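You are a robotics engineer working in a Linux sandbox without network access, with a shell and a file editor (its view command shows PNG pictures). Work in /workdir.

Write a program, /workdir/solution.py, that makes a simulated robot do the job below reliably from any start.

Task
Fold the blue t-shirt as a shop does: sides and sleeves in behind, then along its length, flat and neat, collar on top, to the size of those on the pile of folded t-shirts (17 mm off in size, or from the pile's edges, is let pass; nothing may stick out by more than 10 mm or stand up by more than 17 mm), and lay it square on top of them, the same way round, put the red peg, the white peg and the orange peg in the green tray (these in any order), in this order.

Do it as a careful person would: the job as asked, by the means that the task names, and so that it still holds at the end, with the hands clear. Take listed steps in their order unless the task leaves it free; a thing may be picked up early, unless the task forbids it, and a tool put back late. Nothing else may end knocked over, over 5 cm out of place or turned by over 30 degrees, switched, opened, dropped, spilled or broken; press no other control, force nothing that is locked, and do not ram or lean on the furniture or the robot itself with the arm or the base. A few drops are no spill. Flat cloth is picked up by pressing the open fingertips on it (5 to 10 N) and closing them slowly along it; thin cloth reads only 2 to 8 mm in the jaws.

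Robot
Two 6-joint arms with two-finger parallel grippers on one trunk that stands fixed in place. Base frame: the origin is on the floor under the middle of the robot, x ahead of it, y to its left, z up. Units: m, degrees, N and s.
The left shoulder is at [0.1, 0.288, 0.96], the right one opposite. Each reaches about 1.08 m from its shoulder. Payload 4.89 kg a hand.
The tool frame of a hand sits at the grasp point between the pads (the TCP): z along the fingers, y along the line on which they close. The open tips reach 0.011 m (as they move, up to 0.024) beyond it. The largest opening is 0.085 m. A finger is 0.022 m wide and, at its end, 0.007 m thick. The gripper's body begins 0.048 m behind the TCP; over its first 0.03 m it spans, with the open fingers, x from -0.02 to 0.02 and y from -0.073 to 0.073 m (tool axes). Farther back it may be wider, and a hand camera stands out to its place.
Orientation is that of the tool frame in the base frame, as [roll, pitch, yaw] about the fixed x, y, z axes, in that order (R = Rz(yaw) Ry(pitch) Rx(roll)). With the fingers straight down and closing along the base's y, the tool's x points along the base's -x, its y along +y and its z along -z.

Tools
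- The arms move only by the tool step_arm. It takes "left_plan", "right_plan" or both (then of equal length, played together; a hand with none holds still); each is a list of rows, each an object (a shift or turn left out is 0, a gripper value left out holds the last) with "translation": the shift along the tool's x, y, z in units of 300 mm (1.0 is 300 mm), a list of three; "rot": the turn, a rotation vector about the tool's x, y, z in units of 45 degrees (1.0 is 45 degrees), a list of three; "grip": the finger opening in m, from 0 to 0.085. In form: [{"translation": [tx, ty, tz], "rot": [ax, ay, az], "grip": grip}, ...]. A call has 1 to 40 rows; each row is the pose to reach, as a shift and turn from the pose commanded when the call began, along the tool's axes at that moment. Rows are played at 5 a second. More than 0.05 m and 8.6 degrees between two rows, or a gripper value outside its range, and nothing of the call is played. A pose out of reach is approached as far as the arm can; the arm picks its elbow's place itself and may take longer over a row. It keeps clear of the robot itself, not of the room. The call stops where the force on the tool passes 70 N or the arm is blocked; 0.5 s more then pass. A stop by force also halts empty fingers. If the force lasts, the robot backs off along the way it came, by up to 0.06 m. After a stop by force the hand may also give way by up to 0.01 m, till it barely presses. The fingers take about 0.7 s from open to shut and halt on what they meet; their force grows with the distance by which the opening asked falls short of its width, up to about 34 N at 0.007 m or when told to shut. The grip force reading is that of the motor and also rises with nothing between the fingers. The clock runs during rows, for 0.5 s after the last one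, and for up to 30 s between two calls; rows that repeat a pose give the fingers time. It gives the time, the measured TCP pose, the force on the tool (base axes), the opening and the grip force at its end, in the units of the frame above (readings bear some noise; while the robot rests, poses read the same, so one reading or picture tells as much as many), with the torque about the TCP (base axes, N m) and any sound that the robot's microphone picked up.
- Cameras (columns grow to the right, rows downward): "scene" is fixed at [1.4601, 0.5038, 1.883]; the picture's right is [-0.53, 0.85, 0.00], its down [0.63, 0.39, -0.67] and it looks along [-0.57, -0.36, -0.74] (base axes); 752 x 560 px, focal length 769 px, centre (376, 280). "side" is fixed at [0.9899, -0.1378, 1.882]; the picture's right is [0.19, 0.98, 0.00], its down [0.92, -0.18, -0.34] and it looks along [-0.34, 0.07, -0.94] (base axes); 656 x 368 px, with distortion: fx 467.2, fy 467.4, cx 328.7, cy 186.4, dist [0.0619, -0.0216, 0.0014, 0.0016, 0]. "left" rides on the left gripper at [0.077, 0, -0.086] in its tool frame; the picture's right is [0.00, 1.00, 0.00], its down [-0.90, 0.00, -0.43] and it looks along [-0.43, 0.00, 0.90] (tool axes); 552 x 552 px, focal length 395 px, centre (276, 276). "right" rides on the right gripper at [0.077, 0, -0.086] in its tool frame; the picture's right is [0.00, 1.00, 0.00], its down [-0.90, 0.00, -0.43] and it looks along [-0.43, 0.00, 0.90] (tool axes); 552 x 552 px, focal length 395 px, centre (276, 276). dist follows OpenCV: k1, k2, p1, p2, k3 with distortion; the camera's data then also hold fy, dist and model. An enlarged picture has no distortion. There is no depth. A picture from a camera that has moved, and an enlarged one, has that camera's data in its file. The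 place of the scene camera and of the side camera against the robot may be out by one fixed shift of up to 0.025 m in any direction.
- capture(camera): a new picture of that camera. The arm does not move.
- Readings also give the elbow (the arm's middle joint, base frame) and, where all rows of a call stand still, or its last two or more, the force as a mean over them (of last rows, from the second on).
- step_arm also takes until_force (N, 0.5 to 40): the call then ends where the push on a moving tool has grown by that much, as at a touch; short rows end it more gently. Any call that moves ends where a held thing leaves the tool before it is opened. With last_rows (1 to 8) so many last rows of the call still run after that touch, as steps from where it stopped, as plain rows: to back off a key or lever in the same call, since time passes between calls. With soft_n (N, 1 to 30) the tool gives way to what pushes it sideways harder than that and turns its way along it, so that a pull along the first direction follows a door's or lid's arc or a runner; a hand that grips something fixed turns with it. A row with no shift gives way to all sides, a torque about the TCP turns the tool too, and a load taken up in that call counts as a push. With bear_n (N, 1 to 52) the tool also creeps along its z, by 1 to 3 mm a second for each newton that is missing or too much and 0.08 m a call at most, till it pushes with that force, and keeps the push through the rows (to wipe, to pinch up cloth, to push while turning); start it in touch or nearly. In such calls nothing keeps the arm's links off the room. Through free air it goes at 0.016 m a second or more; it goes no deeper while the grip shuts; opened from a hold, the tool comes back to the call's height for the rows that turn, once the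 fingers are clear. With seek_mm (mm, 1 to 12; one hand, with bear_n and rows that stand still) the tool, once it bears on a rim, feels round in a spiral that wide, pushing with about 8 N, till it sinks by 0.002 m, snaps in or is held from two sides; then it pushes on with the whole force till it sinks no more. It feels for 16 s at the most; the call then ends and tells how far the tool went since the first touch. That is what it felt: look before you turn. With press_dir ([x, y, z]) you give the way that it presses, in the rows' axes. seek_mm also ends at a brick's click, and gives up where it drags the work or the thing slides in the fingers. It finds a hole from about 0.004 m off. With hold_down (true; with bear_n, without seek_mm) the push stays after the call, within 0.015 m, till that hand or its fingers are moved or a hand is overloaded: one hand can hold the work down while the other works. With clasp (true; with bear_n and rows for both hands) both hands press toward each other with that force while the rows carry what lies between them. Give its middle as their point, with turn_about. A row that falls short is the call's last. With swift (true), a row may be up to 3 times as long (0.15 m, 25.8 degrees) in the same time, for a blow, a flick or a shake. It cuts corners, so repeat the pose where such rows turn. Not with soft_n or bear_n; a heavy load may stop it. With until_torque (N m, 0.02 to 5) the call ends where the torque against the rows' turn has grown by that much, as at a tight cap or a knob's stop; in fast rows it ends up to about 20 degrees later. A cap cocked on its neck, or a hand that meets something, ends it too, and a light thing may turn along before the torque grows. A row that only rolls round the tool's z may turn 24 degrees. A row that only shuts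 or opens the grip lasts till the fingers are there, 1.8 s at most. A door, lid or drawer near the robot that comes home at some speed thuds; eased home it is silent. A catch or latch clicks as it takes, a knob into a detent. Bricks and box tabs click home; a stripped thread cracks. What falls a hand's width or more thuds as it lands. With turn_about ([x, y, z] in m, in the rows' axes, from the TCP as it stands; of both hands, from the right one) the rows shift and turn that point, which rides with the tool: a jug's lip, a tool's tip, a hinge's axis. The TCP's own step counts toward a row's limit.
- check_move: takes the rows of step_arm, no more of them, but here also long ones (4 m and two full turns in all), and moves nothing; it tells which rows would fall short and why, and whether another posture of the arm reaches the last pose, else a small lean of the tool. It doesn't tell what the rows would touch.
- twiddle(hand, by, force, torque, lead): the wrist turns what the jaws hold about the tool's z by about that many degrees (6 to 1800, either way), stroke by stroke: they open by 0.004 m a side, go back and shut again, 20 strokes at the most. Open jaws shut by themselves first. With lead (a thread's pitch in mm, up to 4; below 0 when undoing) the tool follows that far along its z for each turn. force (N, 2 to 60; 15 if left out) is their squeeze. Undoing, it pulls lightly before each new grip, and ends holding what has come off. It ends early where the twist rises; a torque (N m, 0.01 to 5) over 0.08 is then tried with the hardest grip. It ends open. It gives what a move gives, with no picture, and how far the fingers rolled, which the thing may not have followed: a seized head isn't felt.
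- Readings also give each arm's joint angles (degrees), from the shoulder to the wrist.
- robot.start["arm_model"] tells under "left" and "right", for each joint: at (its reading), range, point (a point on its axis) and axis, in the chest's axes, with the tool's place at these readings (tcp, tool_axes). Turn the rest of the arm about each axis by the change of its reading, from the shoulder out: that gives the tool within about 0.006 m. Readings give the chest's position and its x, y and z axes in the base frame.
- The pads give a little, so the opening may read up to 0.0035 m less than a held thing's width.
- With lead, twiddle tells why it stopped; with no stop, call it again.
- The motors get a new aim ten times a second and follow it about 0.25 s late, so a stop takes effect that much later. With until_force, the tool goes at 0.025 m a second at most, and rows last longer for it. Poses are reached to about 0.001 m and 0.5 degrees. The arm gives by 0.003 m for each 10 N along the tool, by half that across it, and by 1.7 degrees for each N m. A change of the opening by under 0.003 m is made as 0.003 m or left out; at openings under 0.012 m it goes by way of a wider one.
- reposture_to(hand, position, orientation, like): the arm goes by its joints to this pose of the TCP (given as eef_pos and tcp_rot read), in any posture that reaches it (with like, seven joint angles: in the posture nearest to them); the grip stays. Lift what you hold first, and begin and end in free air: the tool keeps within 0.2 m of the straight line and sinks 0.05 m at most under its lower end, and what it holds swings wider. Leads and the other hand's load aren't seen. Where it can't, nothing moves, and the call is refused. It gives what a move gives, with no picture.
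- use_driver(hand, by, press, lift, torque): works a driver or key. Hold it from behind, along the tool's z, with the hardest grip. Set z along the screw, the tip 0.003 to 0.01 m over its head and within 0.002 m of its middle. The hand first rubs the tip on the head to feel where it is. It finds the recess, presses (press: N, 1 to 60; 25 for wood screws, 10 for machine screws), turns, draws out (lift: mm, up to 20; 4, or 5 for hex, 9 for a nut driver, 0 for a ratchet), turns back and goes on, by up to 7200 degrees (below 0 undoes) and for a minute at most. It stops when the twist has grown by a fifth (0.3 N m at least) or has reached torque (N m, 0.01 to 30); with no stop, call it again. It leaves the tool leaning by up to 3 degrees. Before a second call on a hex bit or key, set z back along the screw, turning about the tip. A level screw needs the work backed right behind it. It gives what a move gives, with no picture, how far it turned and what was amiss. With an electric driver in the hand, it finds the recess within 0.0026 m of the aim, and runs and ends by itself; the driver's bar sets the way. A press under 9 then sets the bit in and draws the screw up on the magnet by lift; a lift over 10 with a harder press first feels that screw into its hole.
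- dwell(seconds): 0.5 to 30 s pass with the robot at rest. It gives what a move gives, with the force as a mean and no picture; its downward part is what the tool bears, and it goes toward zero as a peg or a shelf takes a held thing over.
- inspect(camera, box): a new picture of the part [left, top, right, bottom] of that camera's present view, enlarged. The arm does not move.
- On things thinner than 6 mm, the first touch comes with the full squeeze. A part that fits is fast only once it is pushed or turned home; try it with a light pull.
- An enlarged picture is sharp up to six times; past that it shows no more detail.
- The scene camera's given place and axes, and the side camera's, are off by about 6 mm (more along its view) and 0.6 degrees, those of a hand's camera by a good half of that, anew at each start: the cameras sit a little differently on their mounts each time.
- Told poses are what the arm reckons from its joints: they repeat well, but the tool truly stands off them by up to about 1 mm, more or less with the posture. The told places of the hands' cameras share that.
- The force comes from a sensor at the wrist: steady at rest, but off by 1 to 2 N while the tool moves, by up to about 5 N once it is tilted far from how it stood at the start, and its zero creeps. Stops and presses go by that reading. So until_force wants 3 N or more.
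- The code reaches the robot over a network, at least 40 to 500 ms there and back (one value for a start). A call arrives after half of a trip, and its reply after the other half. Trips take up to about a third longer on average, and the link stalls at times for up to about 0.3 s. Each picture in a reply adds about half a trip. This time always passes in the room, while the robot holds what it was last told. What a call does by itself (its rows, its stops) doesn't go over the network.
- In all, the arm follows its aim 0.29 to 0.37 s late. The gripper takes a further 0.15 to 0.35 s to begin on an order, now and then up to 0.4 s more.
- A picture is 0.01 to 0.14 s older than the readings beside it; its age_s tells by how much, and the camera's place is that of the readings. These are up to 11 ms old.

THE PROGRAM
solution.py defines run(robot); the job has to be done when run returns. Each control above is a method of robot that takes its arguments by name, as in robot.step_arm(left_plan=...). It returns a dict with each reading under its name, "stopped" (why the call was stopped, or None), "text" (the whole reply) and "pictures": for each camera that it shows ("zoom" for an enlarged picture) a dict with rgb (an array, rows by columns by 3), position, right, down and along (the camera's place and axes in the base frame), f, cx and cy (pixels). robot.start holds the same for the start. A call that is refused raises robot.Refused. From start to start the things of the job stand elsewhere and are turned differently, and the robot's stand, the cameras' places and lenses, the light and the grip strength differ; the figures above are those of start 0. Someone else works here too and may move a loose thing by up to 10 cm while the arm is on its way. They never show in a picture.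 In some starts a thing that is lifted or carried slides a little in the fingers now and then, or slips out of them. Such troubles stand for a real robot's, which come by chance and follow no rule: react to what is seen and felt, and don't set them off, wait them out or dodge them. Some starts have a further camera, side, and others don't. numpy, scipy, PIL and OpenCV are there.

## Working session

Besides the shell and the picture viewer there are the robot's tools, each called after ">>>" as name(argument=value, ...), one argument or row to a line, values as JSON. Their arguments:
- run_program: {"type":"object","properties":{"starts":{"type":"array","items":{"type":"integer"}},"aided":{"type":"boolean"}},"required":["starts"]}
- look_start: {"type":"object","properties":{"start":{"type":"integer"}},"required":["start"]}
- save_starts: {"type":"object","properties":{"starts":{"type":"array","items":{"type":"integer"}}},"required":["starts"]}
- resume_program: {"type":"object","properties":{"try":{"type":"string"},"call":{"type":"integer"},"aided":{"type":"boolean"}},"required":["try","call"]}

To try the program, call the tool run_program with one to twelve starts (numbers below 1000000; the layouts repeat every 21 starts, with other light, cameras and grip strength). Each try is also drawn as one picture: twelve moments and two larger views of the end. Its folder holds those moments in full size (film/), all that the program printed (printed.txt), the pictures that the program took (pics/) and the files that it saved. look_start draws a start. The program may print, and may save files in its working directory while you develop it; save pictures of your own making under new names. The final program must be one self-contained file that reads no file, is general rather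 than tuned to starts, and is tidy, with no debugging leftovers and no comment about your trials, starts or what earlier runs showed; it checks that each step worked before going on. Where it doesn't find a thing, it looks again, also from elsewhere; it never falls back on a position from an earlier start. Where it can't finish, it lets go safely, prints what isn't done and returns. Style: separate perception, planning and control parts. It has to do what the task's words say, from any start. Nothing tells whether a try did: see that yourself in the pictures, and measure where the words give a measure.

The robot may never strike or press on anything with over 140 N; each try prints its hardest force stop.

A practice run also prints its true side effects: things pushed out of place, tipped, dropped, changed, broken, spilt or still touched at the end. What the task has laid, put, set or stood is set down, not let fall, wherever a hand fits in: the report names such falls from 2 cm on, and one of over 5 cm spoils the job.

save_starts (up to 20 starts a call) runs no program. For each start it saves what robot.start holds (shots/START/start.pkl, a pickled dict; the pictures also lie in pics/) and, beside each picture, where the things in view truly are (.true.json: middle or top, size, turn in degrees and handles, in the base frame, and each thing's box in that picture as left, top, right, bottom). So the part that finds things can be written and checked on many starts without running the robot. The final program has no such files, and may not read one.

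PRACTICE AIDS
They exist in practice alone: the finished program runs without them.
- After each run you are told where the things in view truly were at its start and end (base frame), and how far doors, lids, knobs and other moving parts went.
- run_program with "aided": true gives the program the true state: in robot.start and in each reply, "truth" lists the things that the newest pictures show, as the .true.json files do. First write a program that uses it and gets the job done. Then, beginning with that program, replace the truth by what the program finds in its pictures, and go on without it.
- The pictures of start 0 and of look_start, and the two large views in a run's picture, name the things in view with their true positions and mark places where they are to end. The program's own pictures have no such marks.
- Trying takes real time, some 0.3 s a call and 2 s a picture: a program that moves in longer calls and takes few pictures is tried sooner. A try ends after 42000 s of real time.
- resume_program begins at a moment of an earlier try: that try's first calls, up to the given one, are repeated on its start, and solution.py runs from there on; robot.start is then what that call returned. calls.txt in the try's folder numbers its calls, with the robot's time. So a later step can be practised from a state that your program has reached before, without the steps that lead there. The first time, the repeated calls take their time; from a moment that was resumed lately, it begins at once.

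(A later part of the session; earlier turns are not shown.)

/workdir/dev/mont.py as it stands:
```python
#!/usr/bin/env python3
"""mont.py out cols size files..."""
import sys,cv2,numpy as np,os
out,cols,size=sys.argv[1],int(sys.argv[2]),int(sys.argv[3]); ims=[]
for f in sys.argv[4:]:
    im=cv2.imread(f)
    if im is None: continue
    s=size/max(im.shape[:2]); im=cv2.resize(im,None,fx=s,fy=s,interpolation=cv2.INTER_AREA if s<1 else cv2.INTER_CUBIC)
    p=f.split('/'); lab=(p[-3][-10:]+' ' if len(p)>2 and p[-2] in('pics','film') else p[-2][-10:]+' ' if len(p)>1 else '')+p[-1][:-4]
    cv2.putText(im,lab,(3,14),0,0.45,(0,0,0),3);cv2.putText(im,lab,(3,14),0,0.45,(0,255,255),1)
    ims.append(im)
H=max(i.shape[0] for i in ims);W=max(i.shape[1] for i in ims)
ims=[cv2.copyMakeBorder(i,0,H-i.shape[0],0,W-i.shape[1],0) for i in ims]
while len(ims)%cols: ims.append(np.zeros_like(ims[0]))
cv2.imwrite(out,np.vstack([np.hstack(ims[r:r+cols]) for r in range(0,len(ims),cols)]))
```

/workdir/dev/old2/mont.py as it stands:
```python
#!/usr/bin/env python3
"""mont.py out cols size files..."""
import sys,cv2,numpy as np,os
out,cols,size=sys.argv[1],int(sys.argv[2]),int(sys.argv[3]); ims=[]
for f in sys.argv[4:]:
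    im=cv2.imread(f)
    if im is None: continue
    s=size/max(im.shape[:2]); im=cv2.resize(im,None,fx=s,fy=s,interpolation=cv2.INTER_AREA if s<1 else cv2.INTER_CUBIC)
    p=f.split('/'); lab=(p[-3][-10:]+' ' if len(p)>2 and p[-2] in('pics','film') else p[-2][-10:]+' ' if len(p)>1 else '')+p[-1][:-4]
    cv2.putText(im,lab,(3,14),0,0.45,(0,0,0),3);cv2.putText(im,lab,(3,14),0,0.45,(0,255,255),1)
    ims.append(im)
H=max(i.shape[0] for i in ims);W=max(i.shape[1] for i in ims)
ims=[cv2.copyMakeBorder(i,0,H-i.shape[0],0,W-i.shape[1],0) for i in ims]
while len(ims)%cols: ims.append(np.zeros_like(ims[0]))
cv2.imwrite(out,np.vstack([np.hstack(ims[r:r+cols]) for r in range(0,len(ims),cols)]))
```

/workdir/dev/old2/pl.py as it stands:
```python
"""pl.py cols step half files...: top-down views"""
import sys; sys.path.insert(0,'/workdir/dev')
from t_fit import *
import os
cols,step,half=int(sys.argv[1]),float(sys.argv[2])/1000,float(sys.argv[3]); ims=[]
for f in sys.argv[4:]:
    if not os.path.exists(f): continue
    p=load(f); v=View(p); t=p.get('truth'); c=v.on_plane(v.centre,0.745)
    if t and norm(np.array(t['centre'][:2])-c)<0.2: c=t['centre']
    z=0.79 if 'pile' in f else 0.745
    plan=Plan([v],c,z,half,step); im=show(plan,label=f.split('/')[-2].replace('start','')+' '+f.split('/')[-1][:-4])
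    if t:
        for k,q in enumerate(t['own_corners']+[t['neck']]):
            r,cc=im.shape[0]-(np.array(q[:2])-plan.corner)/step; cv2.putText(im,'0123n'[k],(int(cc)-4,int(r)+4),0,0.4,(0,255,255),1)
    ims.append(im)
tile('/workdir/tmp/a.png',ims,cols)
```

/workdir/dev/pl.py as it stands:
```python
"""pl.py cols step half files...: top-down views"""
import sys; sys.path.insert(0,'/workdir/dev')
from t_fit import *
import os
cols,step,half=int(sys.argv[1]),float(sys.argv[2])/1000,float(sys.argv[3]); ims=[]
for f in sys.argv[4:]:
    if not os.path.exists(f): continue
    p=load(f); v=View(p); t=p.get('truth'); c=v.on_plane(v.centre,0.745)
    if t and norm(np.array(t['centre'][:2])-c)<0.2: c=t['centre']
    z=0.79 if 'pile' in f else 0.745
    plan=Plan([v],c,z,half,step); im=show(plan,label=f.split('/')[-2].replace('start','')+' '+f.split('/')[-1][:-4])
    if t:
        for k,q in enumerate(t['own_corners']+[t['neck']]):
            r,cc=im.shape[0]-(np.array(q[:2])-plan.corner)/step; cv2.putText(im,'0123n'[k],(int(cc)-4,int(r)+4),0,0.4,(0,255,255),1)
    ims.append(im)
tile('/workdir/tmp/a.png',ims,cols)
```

```bash
cd /workdir; for s in 13 16; do grep -v '^#.*PIC' runs/016_start$s/log.txt | cut -c1-230 | tail -n +4 | head -95; echo; done; for s in 0 6 9; do grep -A12 -E 'force' runs/016_start$s/log.txt | head -1;  grep -A9 TRUE runs/016_start$s/log.txt | cut -c1-230; done
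```

```text
#10 t12+3.8 5r R24 | l [0.852 0.071 1.1  ] [ -1  10 -10] F[0.5 0.6 0. ] w0.0851  
   found the basket [0.904 0.006] -6
#12 t16+3.8 7r R29 | r [ 0.862 -0.722  1.077] [-1  7 -7] F[ 1.1  0.7 -0.6] w0.0851  
   found the pile [ 0.894 -0.762] 188.2
#14 t19+3.6 8r R34 | r [ 0.655 -0.24   0.782] [0 0 0] F[0.3 0.8 0.2] w0.0395  
#15 t23+3.7 27r R39 | r [ 0.656 -0.24   0.743] [0 0 0] F[0.1 0.1 1.3] w0.0401 stopped in row 15 (right hand): the force on the tool changed by as much as was asked; the commanded pose now  
table z 0.7407990609234221 right
force 5
#16 t26+2.8 6r R42 | r [0.743 0.067 0.915] [  0 -11   1] F[-0.2  0.2 -0.4] w0.0851  
   found the red peg [0.693 0.082] 73.0
#18 t29+3.0 6r R47 | r [0.693 0.082 0.781] [73  0  0] F[-0.4 -0.2 -0.2] w0.0405  
#19 t31+2.1 2r R49 | r [0.693 0.082 0.746] [73  0  0] F[-0.2  0.2  0.3] w0.0405  
#20 t32+1.7 1r R52 | r [0.693 0.082 0.746] [73  0  0] F[-0.1  0.1  0.4] w0.0152  
#21 t34+1.1 2r R54 | r [0.693 0.082 0.791] [73  0  0] F[ 0.2  0.3 -0.4] w0.0152  
#22 t39+5.3 23r R64 | r [ 0.674 -0.911  0.79 ] [0 0 0] F[0.4 0.5 0.4] w0.0152  
#23 t42+2.7 3r R70 | r [ 0.674 -0.911  0.746] [0 0 0] F[-0.1  0.8  0.9] w0.0152 stopped in row 3 (right hand): the force on the tool changed by as much as was asked; the commanded pose now l 
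#24 t43+1.3 1r R72 | r [ 0.674 -0.911  0.746] [0 0 0] F[0.  0.3 0.4] w0.0264  
#25 t44+1.1 2r R73 | r [ 0.674 -0.911  0.797] [0 0 0] F[-0.1  0.6 -0.7] w0.0264  
#26 t46+1.9 2r R76 | r [ 0.729 -0.911  0.913] [  0 -12   0] F[-0.3 -0.4  0. ] w0.0851  
   found the red peg [ 0.67 -0.91] -0.9
#28 t49+3.1 10r R80 | r [ 0.718 -0.015  0.914] [  0 -12   0] F[-0.2 -0.2  0.1] w0.0851  
   found the white peg [ 0.664 -0.006] -13.5
#30 t51+2.1 3r R83 | r [ 0.664 -0.006  0.782] [-13   0   0] F[-0.8  0.5  0. ] w0.0401  
#31 t53+2.1 2r R86 | r [ 0.664 -0.006  0.747] [-13   0   0] F[0.6 0.3 0.3] w0.0401  
#32 t54+1.3 1r R87 | r [ 0.664 -0.006  0.747] [-13   0   0] F[0.5 0.6 0.5] w0.0152  
#33 t56+1.1 2r R90 | r [ 0.664 -0.006  0.792] [-13   0   0] F[-0.3  0.6 -1.2] w0.0152  
#34 t61+5.1 22r R99 | r [ 0.675 -0.962  0.792] [0 0 0] F[0.4 0.4 0.1] w0.0152  
#35 t64+2.9 3r R104 | r [ 0.675 -0.961  0.746] [0 0 0] F[-0.5  1.2  1.5] w0.0152 stopped in row 3 (right hand): the force on the tool changed by as much as was asked; the commanded pose now l 
#36 t65+1.4 1r R106 | r [ 0.675 -0.961  0.746] [0 0 0] F[0.1 1.  0.1] w0.026  
#37 t66+1.1 2r R107 | r [ 0.675 -0.961  0.797] [0 0 0] F[-0.2  1.1 -0.4] w0.026  
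#38 t68+1.7 2r R109 | r [ 0.72  -0.954  0.916] [-1 -9 -3] F[-0.4  0.6 -0.4] w0.0851  
   found the white peg [ 0.676 -0.959] 0.0
#40 t71+3.7 10r R114 | r [ 0.732 -0.104  0.915] [  0 -12   0] F[ 0.  -0.2 -0.2] w0.0851  
   found the orange peg [ 0.684 -0.102] -24.0
#42 t73+1.6 3r R117 | r [ 0.686 -0.102  0.784] [-24   0   0] F[-0.3  0.3 -0.4] w0.0405  
#43 t76+2.9 2r R120 | r [ 0.685 -0.102  0.748] [-24   0   0] F[0.  0.9 0.3] w0.0405  
#44 t78+1.7 1r R123 | r [ 0.685 -0.102  0.748] [-24   0   0] F[0.1 0.8 0.3] w0.0152  
#45 t79+1.1 2r R125 | r [ 0.685 -0.102  0.793] [-24   0   0] F[ 0.2  0.2 -0.7] w0.0152  
#46 t84+4.9 21r R133 | r [ 0.675 -1.011  0.792] [0 0 0] F[-0.3  1.1  0. ] w0.0152  
#47 t86+2.8 3r R138 | r [ 0.676 -1.011  0.748] [0 0 0] F[0.4 0.8 0.9] w0.0152 stopped in row 3 (right hand): the force on the tool changed by as much as was asked; the commanded pose now l 
#48 t88+1.3 1r R140 | r [ 0.676 -1.011  0.748] [0 0 0] F[0.4 0.5 0.5] w0.026  
#49 t89+1.1 2r R141 | r [ 0.676 -1.011  0.798] [0 0 0] F[ 0.3  0.4 -0.4] w0.026  
#50 t90+1.7 2r R144 | r [ 0.712 -0.996  0.917] [-1 -6 -5] F[ 0.6 -0.1 -0.4] w0.0851  
   found the orange peg [ 0.667 -1.011] 0.0
#52 t92+1.7 4r R147 | r [ 0.877 -0.733  1.023] [-1  4 -7] F[ 0.4 -0.3 -0.7] w0.0851  
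   found the pile [ 0.895 -0.761] 187.9
   TRUE ('folded red t-shirt', [0.896, -0.762, 0.771], -83.0) ('folded white t-shirt', [0.896, -0.755, 0.75], -85.0)
#54 t94+2.0 3r R150 | r [ 0.895 -0.761  0.805] [-18   0   0] F[0.2 0.4 0.5] w0.0851  
#55 t96+2.3 3r R153 | r [ 0.895 -0.762  0.773] [-18   0   0] F[ 0.  -0.1 -0.3] w0.0851 stopped in row 3 (right hand): the force on the tool changed by as much as was asked; the commanded pose now l 
#56 t105+8.7 40r R221 | r [ 0.717 -0.149  0.731] [-26   0   0] F[2.7 1.  4.1] w0.0857  
#57 t106+0.9 1r R223 | r [ 0.716 -0.15   0.768] [-26   0   0] F[0.3 0.5 0.7] w0.0851  
#58 t109+2.5 9r R226 | r [ 0.876 -0.732  1.024] [-1  5 -7] F[0.9 0.1 0.1] w0.0851  
   found the pile [ 0.893 -0.55 ] 184.5
   TRUE ('folded red t-shirt', [0.895, -0.555, 0.766], -84.0) ('folded white t-shirt', [0.897, -0.67, 0.75], -85.0)
wanted [ 0.715 -0.15 ]
#60 t111+2.1 4r R229 | r [ 0.743 -0.562  0.829] [ 4 10  1] F[ 0.5  0.3 -0.9] w0.0851  
#61 t115+4.5 5r R233 | r [ 0.744 -0.562  0.736] [ 4 10  1] F[0.1 0.8 0.3] w0.0851  
#62 t116+1.3 3r R236 | r [ 0.77  -0.55   0.736] [ 0 10  0] F[-0.8 -0.2 -0.8] w0.0851  
#63 t117+0.9 1r R237 | r [ 0.758 -0.55   0.735] [ 0 10  0] F[ 0.   0.1 -0.5] w0.0851  
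#64 t118+1.1 2r R238 | r [ 0.758 -0.55   0.815] [ 0 10  0] F[0.  0.6 0. ] w0.0851  
#65 t120+1.4 3r R240 | r [ 0.886 -0.54   1.024] [ 0  2 -2] F[ 0.5  0.4 -0.3] w0.0851  
   found the pile [ 0.896 -0.556] 187.0
   TRUE ('folded red t-shirt', [0.898, -0.553, 0.766], -84.0) ('folded white t-shirt', [0.898, -0.67, 0.75], -86.0)
wanted 0.8946977974121201
#67 t122+2.2 5r R243 | r [ 0.881 -0.429  0.829] [-83   1 -10] F[ 1.1  0.  -1. ] w0.0851  
#68 t127+4.5 5r R248 | r [ 0.88  -0.428  0.735] [-83   1 -10] F[ 0.3  0.3 -0.1] w0.0851  
#69 t130+3.1 12r R255 | r [ 0.88  -0.659  0.735] [-82   1 -10] F[0.6 1.5 0.5] w0.0851  
#70 t131+0.9 1r R256 | r [ 0.878 -0.647  0.735] [-82   1 -10] F[ 0.5 -0.7 -0.6] w0.0851  
#71 t132+1.2 2r R258 | r [ 0.878 -0.647  0.815] [-82   1 -10] F[ 0.5 -0.1 -0.6] w0.0851  
#72 t134+2.0 6r R260 | r [ 0.89  -0.546  1.023] [ 0  2 -2] F[-0.3  0.3 -1. ] w0.0851  
   found the pile [ 0.884 -0.763] 182.2
   TRUE ('folded red t-shirt', [0.883, -0.759, 0.771], -90.0) ('folded white t-shirt', [0.888, -0.756, 0.75], -85.0)
wanted [ 0.895 -0.761] 187.9307327330128 home [ 0.895 -0.761] 187.9307327330128
#74 t137+3.0 5r R264 | r [ 0.723 -0.908  0.914] [  0 -12   0] F[-0.3 -0.4 -0.2] w0.0851  
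   found the red peg [ 0.671 -0.91 ] 0.0
#76 t140+2.9 2r R268 | r [ 0.67  -0.909  0.781] [0 0 0] F[ 0.8  0.1 -0.6] w0.0405  
#77 t142+2.1 2r R271 | r [ 0.67  -0.909  0.746] [0 0 0] F[0.6 0.7 0.1] w0.0405  
#78 t144+1.9 1r R274 | r [ 0.67  -0.91   0.746] [0 0 0] F[0.8 0.9 0. ] w0.0148  
#79 t145+1.1 2r R276 | r [ 0.67  -0.909  0.79 ] [0 0 0] F[ 0.3 -0.8 -0.8] w0.0148  
#80 t148+3.1 12r R285 | r [ 0.647 -0.79   0.79 ] [-90   0   0] F[ 0.  -0.1  0.3] w0.0148  
#81 t150+1.7 3r R289 | r [ 0.647 -0.79   0.771] [-90   0   0] F[ 0.  -0.1 -0.3] w0.0148 stopped in row 2 (right hand): the force on the tool changed by as much as was asked; the commanded pose now l 
#82 t151+1.3 1r R291 | r [ 0.647 -0.79   0.772] [-90   0   0] F[ 0.2 -0.1  0.8] w0.026  
#83 t152+1.1 2r R292 | r [ 0.647 -0.79   0.821] [-90   0   0] F[ 0.5  1.  -0.1] w0.026  
#84 t154+1.9 6r R294 | r [ 0.701 -0.791  0.915] [  0 -12   0] F[0.2 0.2 0.4] w0.0851  
   found the red peg [ 0.64  -0.792] -90.0
#86 t155+1.3 2r R297 | r [ 0.719 -0.952  0.916] [-1 -9 -3] F[-0.9  0.5 -0.7] w0.0851  
   found the white peg [ 0.676 -0.96 ] 0.0
#88 t157+2.2 2r R300 | r [ 0.675 -0.96   0.782] [0 0 0] F[ 0.1 -0.3  0.1] w0.0401  
#89 t160+2.1 2r R302 | r [ 0.675 -0.96   0.746] [0 0 0] F[0.6 0.8 0.1] w0.0401  
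#90 t161+1.7 1r R304 | r [ 0.675 -0.96   0.747] [0 0 0] F[0.4 0.6 0.2] w0.0148  
#91 t162+1.1 2r R306 | r [ 0.675 -0.96   0.791] [0 0 0] F[ 0.   0.  -1.2] w0.0148  
#92 t165+3.1 12r R311 | r [ 0.676 -0.79   0.792] [-90   0   0] F[-0.4  0.3 -0.9] w0.0148  
#93 t168+2.7 3r R316 | r [ 0.676 -0.79   0.751] [-90   0   0] F[-0.5 -0.3  0.3] w0.0148 stopped in row 3 (right hand): the force on the tool changed by as much as was asked; the commanded pose now l 
#94 t169+1.3 1r R318 | r [ 0.676 -0.79   0.751] [-90   0   0] F[-0.5 -0.2  0. ] w0.026  
#95 t170+1.1 2r R320 | r [ 0.676 -0.791  0.8  ] [-90   0   0] F[-0.5 -0.1 -0.6] w0.026  

#10 t12+4.5 9r R23 | r [ 0.845 -0.06   1.099] [ 1  9 10] F[-0.4  1.5  0.4] w0.0852  
   found the basket [ 0.902 -0.008] 14
#12 t16+3.6 8r R28 | r [ 0.876 -0.697  1.077] [-1  7 -7] F[ 0.1  0.6 -0.7] w0.0852  
   found the pile [ 0.914 -0.73 ] 214.8
#14 t19+3.4 7r R33 | r [ 0.724 -0.3    0.782] [0 0 0] F[ 0.5  0.6 -0.1] w0.0404  
#15 t23+3.8 27r R37 | r [ 0.724 -0.3    0.742] [0 0 0] F[-0.1 -0.3  0.8] w0.0404 stopped in row 16 (right hand): the force on the tool changed by as much as was asked; the commanded pose now  
table z 0.7400810304617342 right
force 14
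#16 t26+2.8 6r R41 | r [0.713 0.075 0.913] [  0 -12   0] F[-0.1 -0.7  0.2] w0.0852  
   found the red peg [0.669 0.078] 26.6
#18 t29+3.0 3r R45 | r [0.669 0.078 0.781] [27  0  0] F[-0.3  0.4  0.2] w0.04  
#19 t31+2.1 2r R48 | r [0.67  0.078 0.746] [27  0  0] F[-0.1  0.1  0. ] w0.04  
#20 t33+2.4 1r R52 | r [0.67  0.078 0.746] [27  0  0] F[-0.1 -0.1  0.1] w0.0148  
#21 t34+1.1 2r R54 | r [0.67  0.078 0.79 ] [27  0  0] F[-0.4  0.  -0.4] w0.0148  
#22 t40+5.3 22r R66 | r [ 0.684 -0.909  0.789] [0 0 0] F[ 0.3  0.1 -0.1] w0.0148  
#23 t42+2.7 3r R72 | r [ 0.684 -0.909  0.746] [0 0 0] F[0.2 0.  0.5] w0.0148 stopped in row 3 (right hand): the force on the tool changed by as much as was asked; the commanded pose now l 
#24 t44+1.4 1r R74 | r [ 0.684 -0.909  0.746] [0 0 0] F[0.  0.3 0.3] w0.0264  
#25 t45+1.1 2r R75 | r [ 0.684 -0.908  0.795] [0 0 0] F[ 0.2  0.3 -0.3] w0.0264  
#26 t47+1.8 2r R78 | r [ 0.733 -0.906  0.914] [ -1 -10  -1] F[ 0.2 -0.9 -0.1] w0.0852  
   found the red peg [ 0.682 -0.906] 0.0
#28 t51+3.8 10r R83 | r [ 0.715 -0.017  0.915] [  0 -12   0] F[ 0.1 -0.3  0.2] w0.0852  
   found the white peg [ 0.656 -0.015] -28.9
#30 t53+2.3 3r R88 | r [ 0.66  -0.014  0.783] [-29   0   0] F[-0.1  0.   0.5] w0.04  
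#31 t55+2.1 2r R90 | r [ 0.661 -0.014  0.748] [-29   0   0] F[0.1 0.  0.1] w0.04  
#32 t57+2.0 1r R94 | r [ 0.661 -0.014  0.748] [-29   0   0] F[ 0.4 -0.2 -0.1] w0.0152  
#33 t58+1.1 2r R96 | r [ 0.661 -0.014  0.793] [-29   0   0] F[ 0.1  0.  -0.4] w0.0152  
#34 t63+4.9 21r R107 | r [ 0.684 -0.958  0.79 ] [0 0 0] F[ 0.2  0.  -0.3] w0.0152  
#35 t66+2.8 3r R112 | r [ 0.685 -0.958  0.748] [0 0 0] F[0.1 0.6 0.1] w0.0148 stopped in row 3 (right hand): the force on the tool changed by as much as was asked; the commanded pose now l 
#36 t67+1.3 1r R114 | r [ 0.685 -0.958  0.748] [0 0 0] F[ 0.   0.3 -0.2] w0.0264  
#37 t68+1.1 2r R115 | r [ 0.685 -0.958  0.797] [0 0 0] F[-0.2  0.4 -0.3] w0.0264  
#38 t70+1.8 2r R117 | r [ 0.729 -0.951  0.915] [ 0 -9 -3] F[ 0.  -0.6  0. ] w0.0848  
   found the white peg [ 0.683 -0.955] 0.0
#40 t73+2.7 9r R121 | r [ 0.708 -0.158  0.912] [  0 -12   0] F[ 0.2 -0.1 -0.2] w0.0848  
   found the orange peg [ 0.652 -0.154] -72.8
#42 t75+2.4 7r R124 | r [ 0.654 -0.153  0.779] [107   0   0] F[ 0.5  0.7 -0.1] w0.04  
#43 t77+2.1 2r R126 | r [ 0.654 -0.153  0.745] [107   0   0] F[0.  0.2 0.2] w0.04  
#44 t79+2.2 1r R130 | r [ 0.654 -0.153  0.745] [107   0   0] F[0.2 0.4 0.3] w0.0148  
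#45 t80+1.1 2r R132 | r [ 0.654 -0.153  0.789] [107   0   0] F[ 0.   0.  -0.6] w0.0148  
#46 t85+4.7 20r R143 | r [ 0.683 -1.008  0.791] [0 0 0] F[-0.1  1.   0.2] w0.0148  
#47 t88+2.6 3r R148 | r [ 0.684 -1.009  0.745] [0 0 0] F[-0.1  0.3  1.7] w0.0148  
#48 t89+1.3 1r R151 | r [ 0.684 -1.008  0.744] [0 0 0] F[-0.4 -0.3  1.3] w0.026  
#49 t90+1.1 2r R152 | r [ 0.684 -1.008  0.793] [0 0 0] F[-0.3  0.6 -0.3] w0.0264  
#50 t92+1.8 2r R154 | r [ 0.721 -0.993  0.916] [-1 -6 -5] F[ 0.4 -0.2 -0.6] w0.0848  
   found the orange peg [ 0.684 -1.006] 0.0
#52 t94+1.8 4r R157 | r [ 0.888 -0.7    1.022] [-1  7 -7] F[ 0.4  1.  -1.1] w0.0848  
   found the pile [ 0.914 -0.731] 215.1
   TRUE ('folded red t-shirt', [0.909, -0.734, 0.771], -57.0) ('folded white t-shirt', [0.905, -0.735, 0.75], -59.0)
#54 t96+2.6 3r R161 | r [ 0.914 -0.732  0.804] [-3  0  0] F[ 0.   0.7 -0.3] w0.0848  
#55 t99+2.3 3r R164 | r [ 0.914 -0.732  0.772] [-3  0  0] F[-0.5  0.2 -0.5] w0.0848 stopped in row 3 (right hand): the force on the tool changed by as much as was asked; the commanded pose now l 
#56 t107+8.3 38r R281 | r [ 0.729 -0.15   0.765] [-38   1   0] F[ 6.8  0.4 12.9] w0.0864  
#57 t108+0.9 1r R284 | r [ 0.726 -0.15   0.796] [-38   0   0] F[-0.1  0.  -0.1] w0.0848 stopped in row 1 (right hand): the held thing left the tool; the commanded pose is now the measured one 
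#58 t111+3.3 8r R289 | r [ 0.888 -0.702  1.02 ] [ 0  7 -7] F[-0.3  1.3 -0.4] w0.0848  
#60 t114+2.4 3r R292 | r [ 0.855 -0.656  1.129] [ 48   7 -15] F[ 0.5  1.1 -1.2] w0.0848  
#62 t116+2.1 6r R296 | r [ 0.83  -0.729  1.132] [-49  11   2] F[0.1 1.3 0.2] w0.0848  

#15 t28+4.0 27r R42 | r [ 0.706 -0.06   0.743] [0 0 0] F[0.3 0.9 1.8] w0.0405 stopped in row 15 (right hand): the force on the tool changed by as much as was asked; the commanded pose now  
   TRUE ('folded red t-shirt', [1.025, -0.428, 0.771], -107.0) ('folded white t-shirt', [1.024, -0.423, 0.75], -110.0)
#74 t153+3.3 3r R221 | r [ 1.023 -0.428  0.807] [-9 12 -2] F[0.7 0.8 0.7] w0.0851  
#75 t156+2.6 3r R226 | r [ 1.022 -0.428  0.775] [-9 12 -2] F[0.8 0.8 0.5] w0.0851 stopped in row 3 (right hand): the force on the tool changed by as much as was asked; the commanded pose now l 
#76 t162+5.9 24r R242 | r [ 0.774 -0.151  0.765] [8 1 0] F[ 7.1  0.8 15.6] w0.0864  
#77 t163+1.2 1r R246 | r [ 0.77  -0.151  0.796] [8 0 0] F[ 0.8  0.5 -0.1] w0.0851 stopped in row 1 (right hand): the held thing left the tool; the commanded pose is now the measured one 
#78 t166+3.2 6r R250 | r [ 0.964 -0.426  1.018] [ 0 14  0] F[0.7 0.5 0.6] w0.0851  
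#79 PIC right the_pile
#80 t169+3.1 3r R254 | r [ 0.918 -0.387  1.125] [ 48  14 -10] F[1.2 1.8 0.5] w0.0851  
#81 PIC right the_pile
#82 t173+3.7 6r R259 | r [ 0.918 -0.467  1.125] [-48  14   9] F[0.5 0.3 1.2] w0.0851  
#15 t27+4.1 27r R40 | r [ 0.659 -0.089  0.742] [0 0 0] F[-0.1 -0.5  1.9] w0.0403 stopped in row 16 (right hand): the force on the tool changed by as much as was asked; the commanded pose now  
   TRUE ('folded red t-shirt', [1.007, -0.692, 0.771], -111.0) ('folded white t-shirt', [1.005, -0.684, 0.75], -114.0)
#54 t120+2.7 3r R179 | r [ 1.006 -0.696  0.806] [-28  16  -9] F[-0.1  1.8  0.7] w0.0848  
#55 t123+2.6 3r R183 | r [ 1.006 -0.696  0.775] [-28  16  -9] F[-0.5  1.6  1.2] w0.0848 stopped in row 3 (right hand): the force on the tool changed by as much as was asked; the commanded pose now l 
#56 t131+8.5 37r R205 | r [ 0.722 -0.151  0.765] [-5  0  0] F[4.9 0.4 9. ] w0.0861  
#57 t133+1.3 1r R210 | r [ 0.719 -0.152  0.8  ] [-5  0  0] F[ 0.1 -0.3 -0.1] w0.0848  
#58 t135+2.8 8r R213 | r [ 0.942 -0.661  1.011] [-1 14 -8] F[-0.1  0.8  0.5] w0.0848  
#59 PIC right the_pile
#60 t138+2.5 3r R217 | r [ 0.906 -0.614  1.116] [ 48  13 -16] F[-0.2  1.5  0.9] w0.0848  
#61 PIC right the_pile
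#62 t141+3.1 6r R222 | r [ 0.882 -0.689  1.118] [-48  17   2] F[0.7 1.4 0.4] w0.0848  
#15 t22+3.7 27r R35 | r [ 0.656 -0.061  0.743] [0 0 0] F[ 0.5 -0.4  0.8] w0.0399 stopped in row 16 (right hand): the force on the tool changed by as much as was asked; the commanded pose now  
   TRUE ('folded red t-shirt', [0.924, -0.414, 0.771], -111.0) ('folded white t-shirt', [0.923, -0.407, 0.75], -114.0)
#81 t144+2.7 3r R229 | r [ 0.927 -0.418  0.803] [-10   0   0] F[ 0.5 -0.9 -0.1] w0.0851  
#82 t146+2.2 3r R233 | r [ 0.927 -0.417  0.772] [-10   0   0] F[ 1.2 -1.  -0.3] w0.0851 stopped in row 3 (right hand): the force on the tool changed by as much as was asked; the commanded pose now l 
#83 t151+5.4 23r R248 | r [ 0.72  -0.15   0.765] [11  1 -1] F[ 9.9  0.  14.5] w0.0863  
#84 t152+0.9 1r R251 | r [ 0.716 -0.15   0.797] [11  0  0] F[ 0.5 -1.  -0.7] w0.0851  
#85 t154+1.7 5r R254 | r [ 0.908 -0.421  1.012] [0 3 1] F[0.2 0.  0.9] w0.0851  
#86 PIC right the_pile
#87 t156+1.8 3r R257 | r [ 0.871 -0.38   1.125] [49  5 -9] F[ 0.7 -1.2  0.7] w0.0851  
#88 PIC right the_pile
#89 t158+2.1 6r R260 | r [ 0.871 -0.462  1.124] [-49   6  10] F[ 0.4 -0.6  1. ] w0.0851  
```

View /workdir/runs/016_start13/film.png

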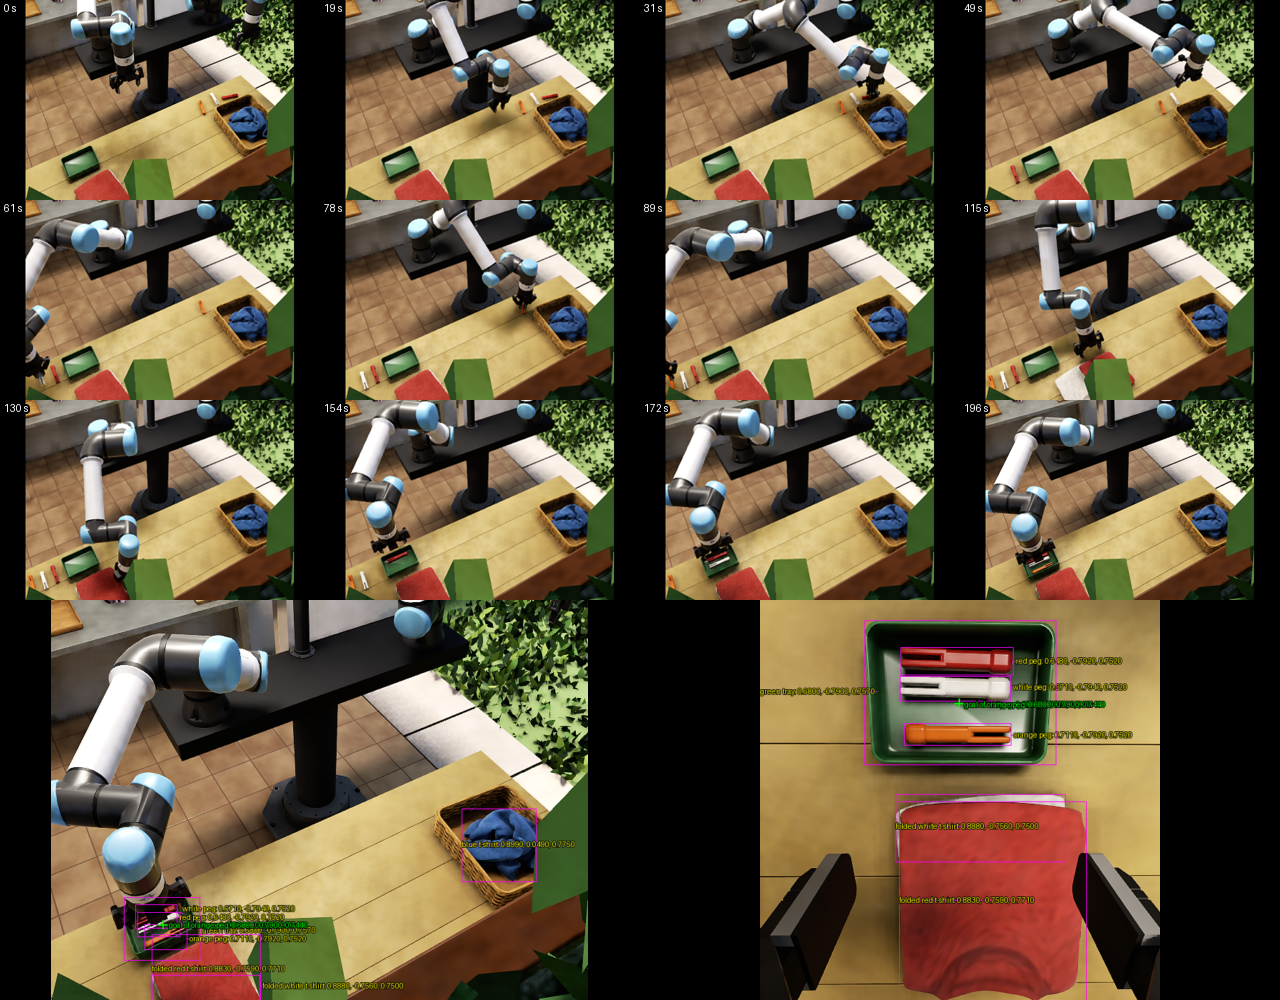

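```bash
cd /workdir; grep -H '^force' runs/016_*/log.txt; python dev/mont.py tmp/a.png 4 400 $(ls runs/016_start0/v08[1]*.png runs/016_start6/v06[1]*.png runs/016_start9/v086*.png runs/016_start16/v061*.png runs/016_start13/v059*.png) $(for s in 0 6 9; do ls runs/016_start$s/film/* | tail -1; done); tail -32 runs/016_start4/log.txt | cut -c1-200
```

```text
runs/016_start0/log.txt:force 14
runs/016_start13/log.txt:force 5
runs/016_start16/log.txt:force 14
runs/016_start4/log.txt:force 9
runs/016_start6/log.txt:force 9
runs/016_start9/log.txt:force 14
#63 t126+1.9 2r R189 | l [0.709 0.487 0.768] [82  0  0] F[-1.  -1.   1.8] w0.0407 stopped in row 2 (left hand): the force on the tool changed by as much as was asked; the commanded pose now li 
#64 t127+1.3 1r R191 | l [0.709 0.487 0.798] [82  0  0] F[-0.1 -0.7 -0.7] w0.0407  
#65 t129+2.1 6r R194 | l [0.761 0.489 0.912] [  0 -13   0] F[-0.9  0.  -0.6] w0.0853  
#66 PIC left the_orange_peg
   found the orange peg [0.705 0.488] 79.7
#67 t132+2.9 6r R198 | l [0.705 0.489 0.781] [80 -1  0] F[ 0.  -0.2 -0.3] w0.0405  
#68 t134+1.9 2r R231 | l [0.705 0.489 0.767] [80  0  0] F[-0.9 -0.1  1.3] w0.0405 stopped in row 2 (left hand): the force on the tool changed by as much as was asked; the commanded pose now li 
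#69 t135+1.2 1r R240 | l [0.705 0.488 0.796] [80  0  0] F[ 0.   0.1 -0.8] w0.0405  
#70 t138+2.3 6r R242 | l [0.758 0.488 0.913] [  0 -13   0] F[-0.7 -0.3 -0.5] w0.0853  
#71 PIC left the_orange_peg
   found the orange peg [0.707 0.487] 81.9
#72 t141+2.9 6r R246 | l [0.706 0.488 0.781] [82 -1  0] F[ 0.   0.2 -0.3] w0.0407  
#73 t142+1.9 2r R249 | l [0.707 0.487 0.767] [82  0  0] F[-1.1 -0.5  2. ] w0.0405 stopped in row 2 (left hand): the force on the tool changed by as much as was asked; the commanded pose now li 
#74 t144+1.2 1r R251 | l [0.707 0.488 0.797] [82  0  0] F[-0.5 -0.3 -0.5] w0.0407  
#75 t146+2.2 6r R254 | l [0.759 0.488 0.913] [  0 -12   0] F[-1.2 -0.5  0. ] w0.0853  
#76 PIC left the_orange_peg
   found the orange peg [0.705 0.488] 79.4
#77 t149+2.7 6r R258 | l [0.705 0.489 0.781] [79  0  0] F[ 0.  -0.5  0. ] w0.04  
#78 t150+1.9 2r R267 | l [0.705 0.489 0.766] [80  0  0] F[-0.4  0.   1.2] w0.04 stopped in row 2 (left hand): the force on the tool changed by as much as was asked; the commanded pose now li 
#79 t152+1.2 1r R274 | l [0.705 0.489 0.795] [79  0  0] F[ 0.  -0.1 -0.5] w0.04  
#80 t154+2.1 6r R276 | l [0.759 0.488 0.913] [  0 -13   0] F[-0.7 -0.6  0.1] w0.0853  
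#81 PIC left the_orange_peg
   found the orange peg [0.706 0.488] 80.2
#82 t157+2.9 6r R280 | l [0.705 0.488 0.78 ] [80 -1  0] F[0.1 0.1 0. ] w0.0396  
#83 t159+2.0 2r R290 | l [0.706 0.488 0.767] [80  0  0] F[-1.3 -0.2  2.2] w0.0396 stopped in row 2 (left hand): the force on the tool changed by as much as was asked; the commanded pose now li 
#84 t160+1.2 1r R293 | l [0.705 0.489 0.796] [80 -1  0] F[-0.1 -0.1 -0.6] w0.0396  
#85 t162+2.1 6r R296 | l [0.759 0.488 0.912] [  0 -12   0] F[-0.9 -0.2 -0.4] w0.0853  
#86 PIC left the_orange_peg
   found the orange peg [0.707 0.488] 81.9
#87 t165+2.8 6r R299 | l [0.705 0.488 0.781] [82  0  0] F[ 0.4 -0.6  0.5] w0.0405  
#88 t167+1.9 2r R308 | l [0.707 0.489 0.768] [82  0  0] F[-0.9  0.1  1.7] w0.04 stopped in row 2 (left hand): the force on the tool changed by as much as was asked; the commanded pose now li 
#89 t168+1.2 1r R316 | l [0.706 0.488 0.796] [82  0  0] F[ 0.  -0.1  0. ] w0.0405  
```

View /workdir/tmp/a.png

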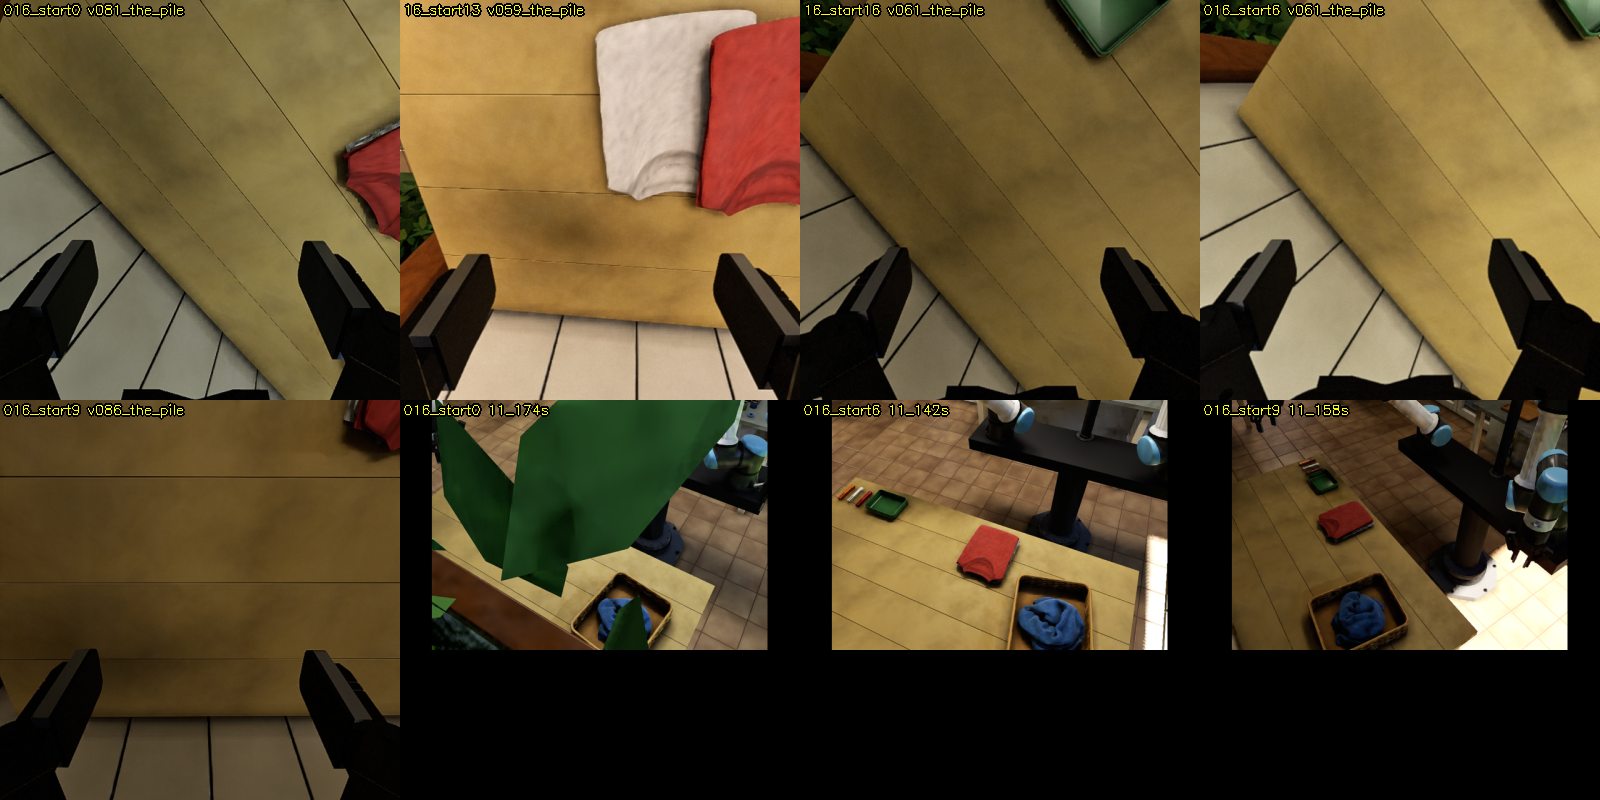

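```bash
cd /workdir
python dev/pl.py 6 2.4 0.34 $(for s in 1 10 11 4 5 6 7; do ls runs/010_start$s/v*_line1.png runs/010_start$s/v*_line2.png runs/010_start$s/v*_d2.png; done 2>/dev/null) $(for s in 10 9 0; do ls runs/008_start$s/v*_d1.png runs/008_start$s/v*_d2.png; done)
```

```text
(no output)
```

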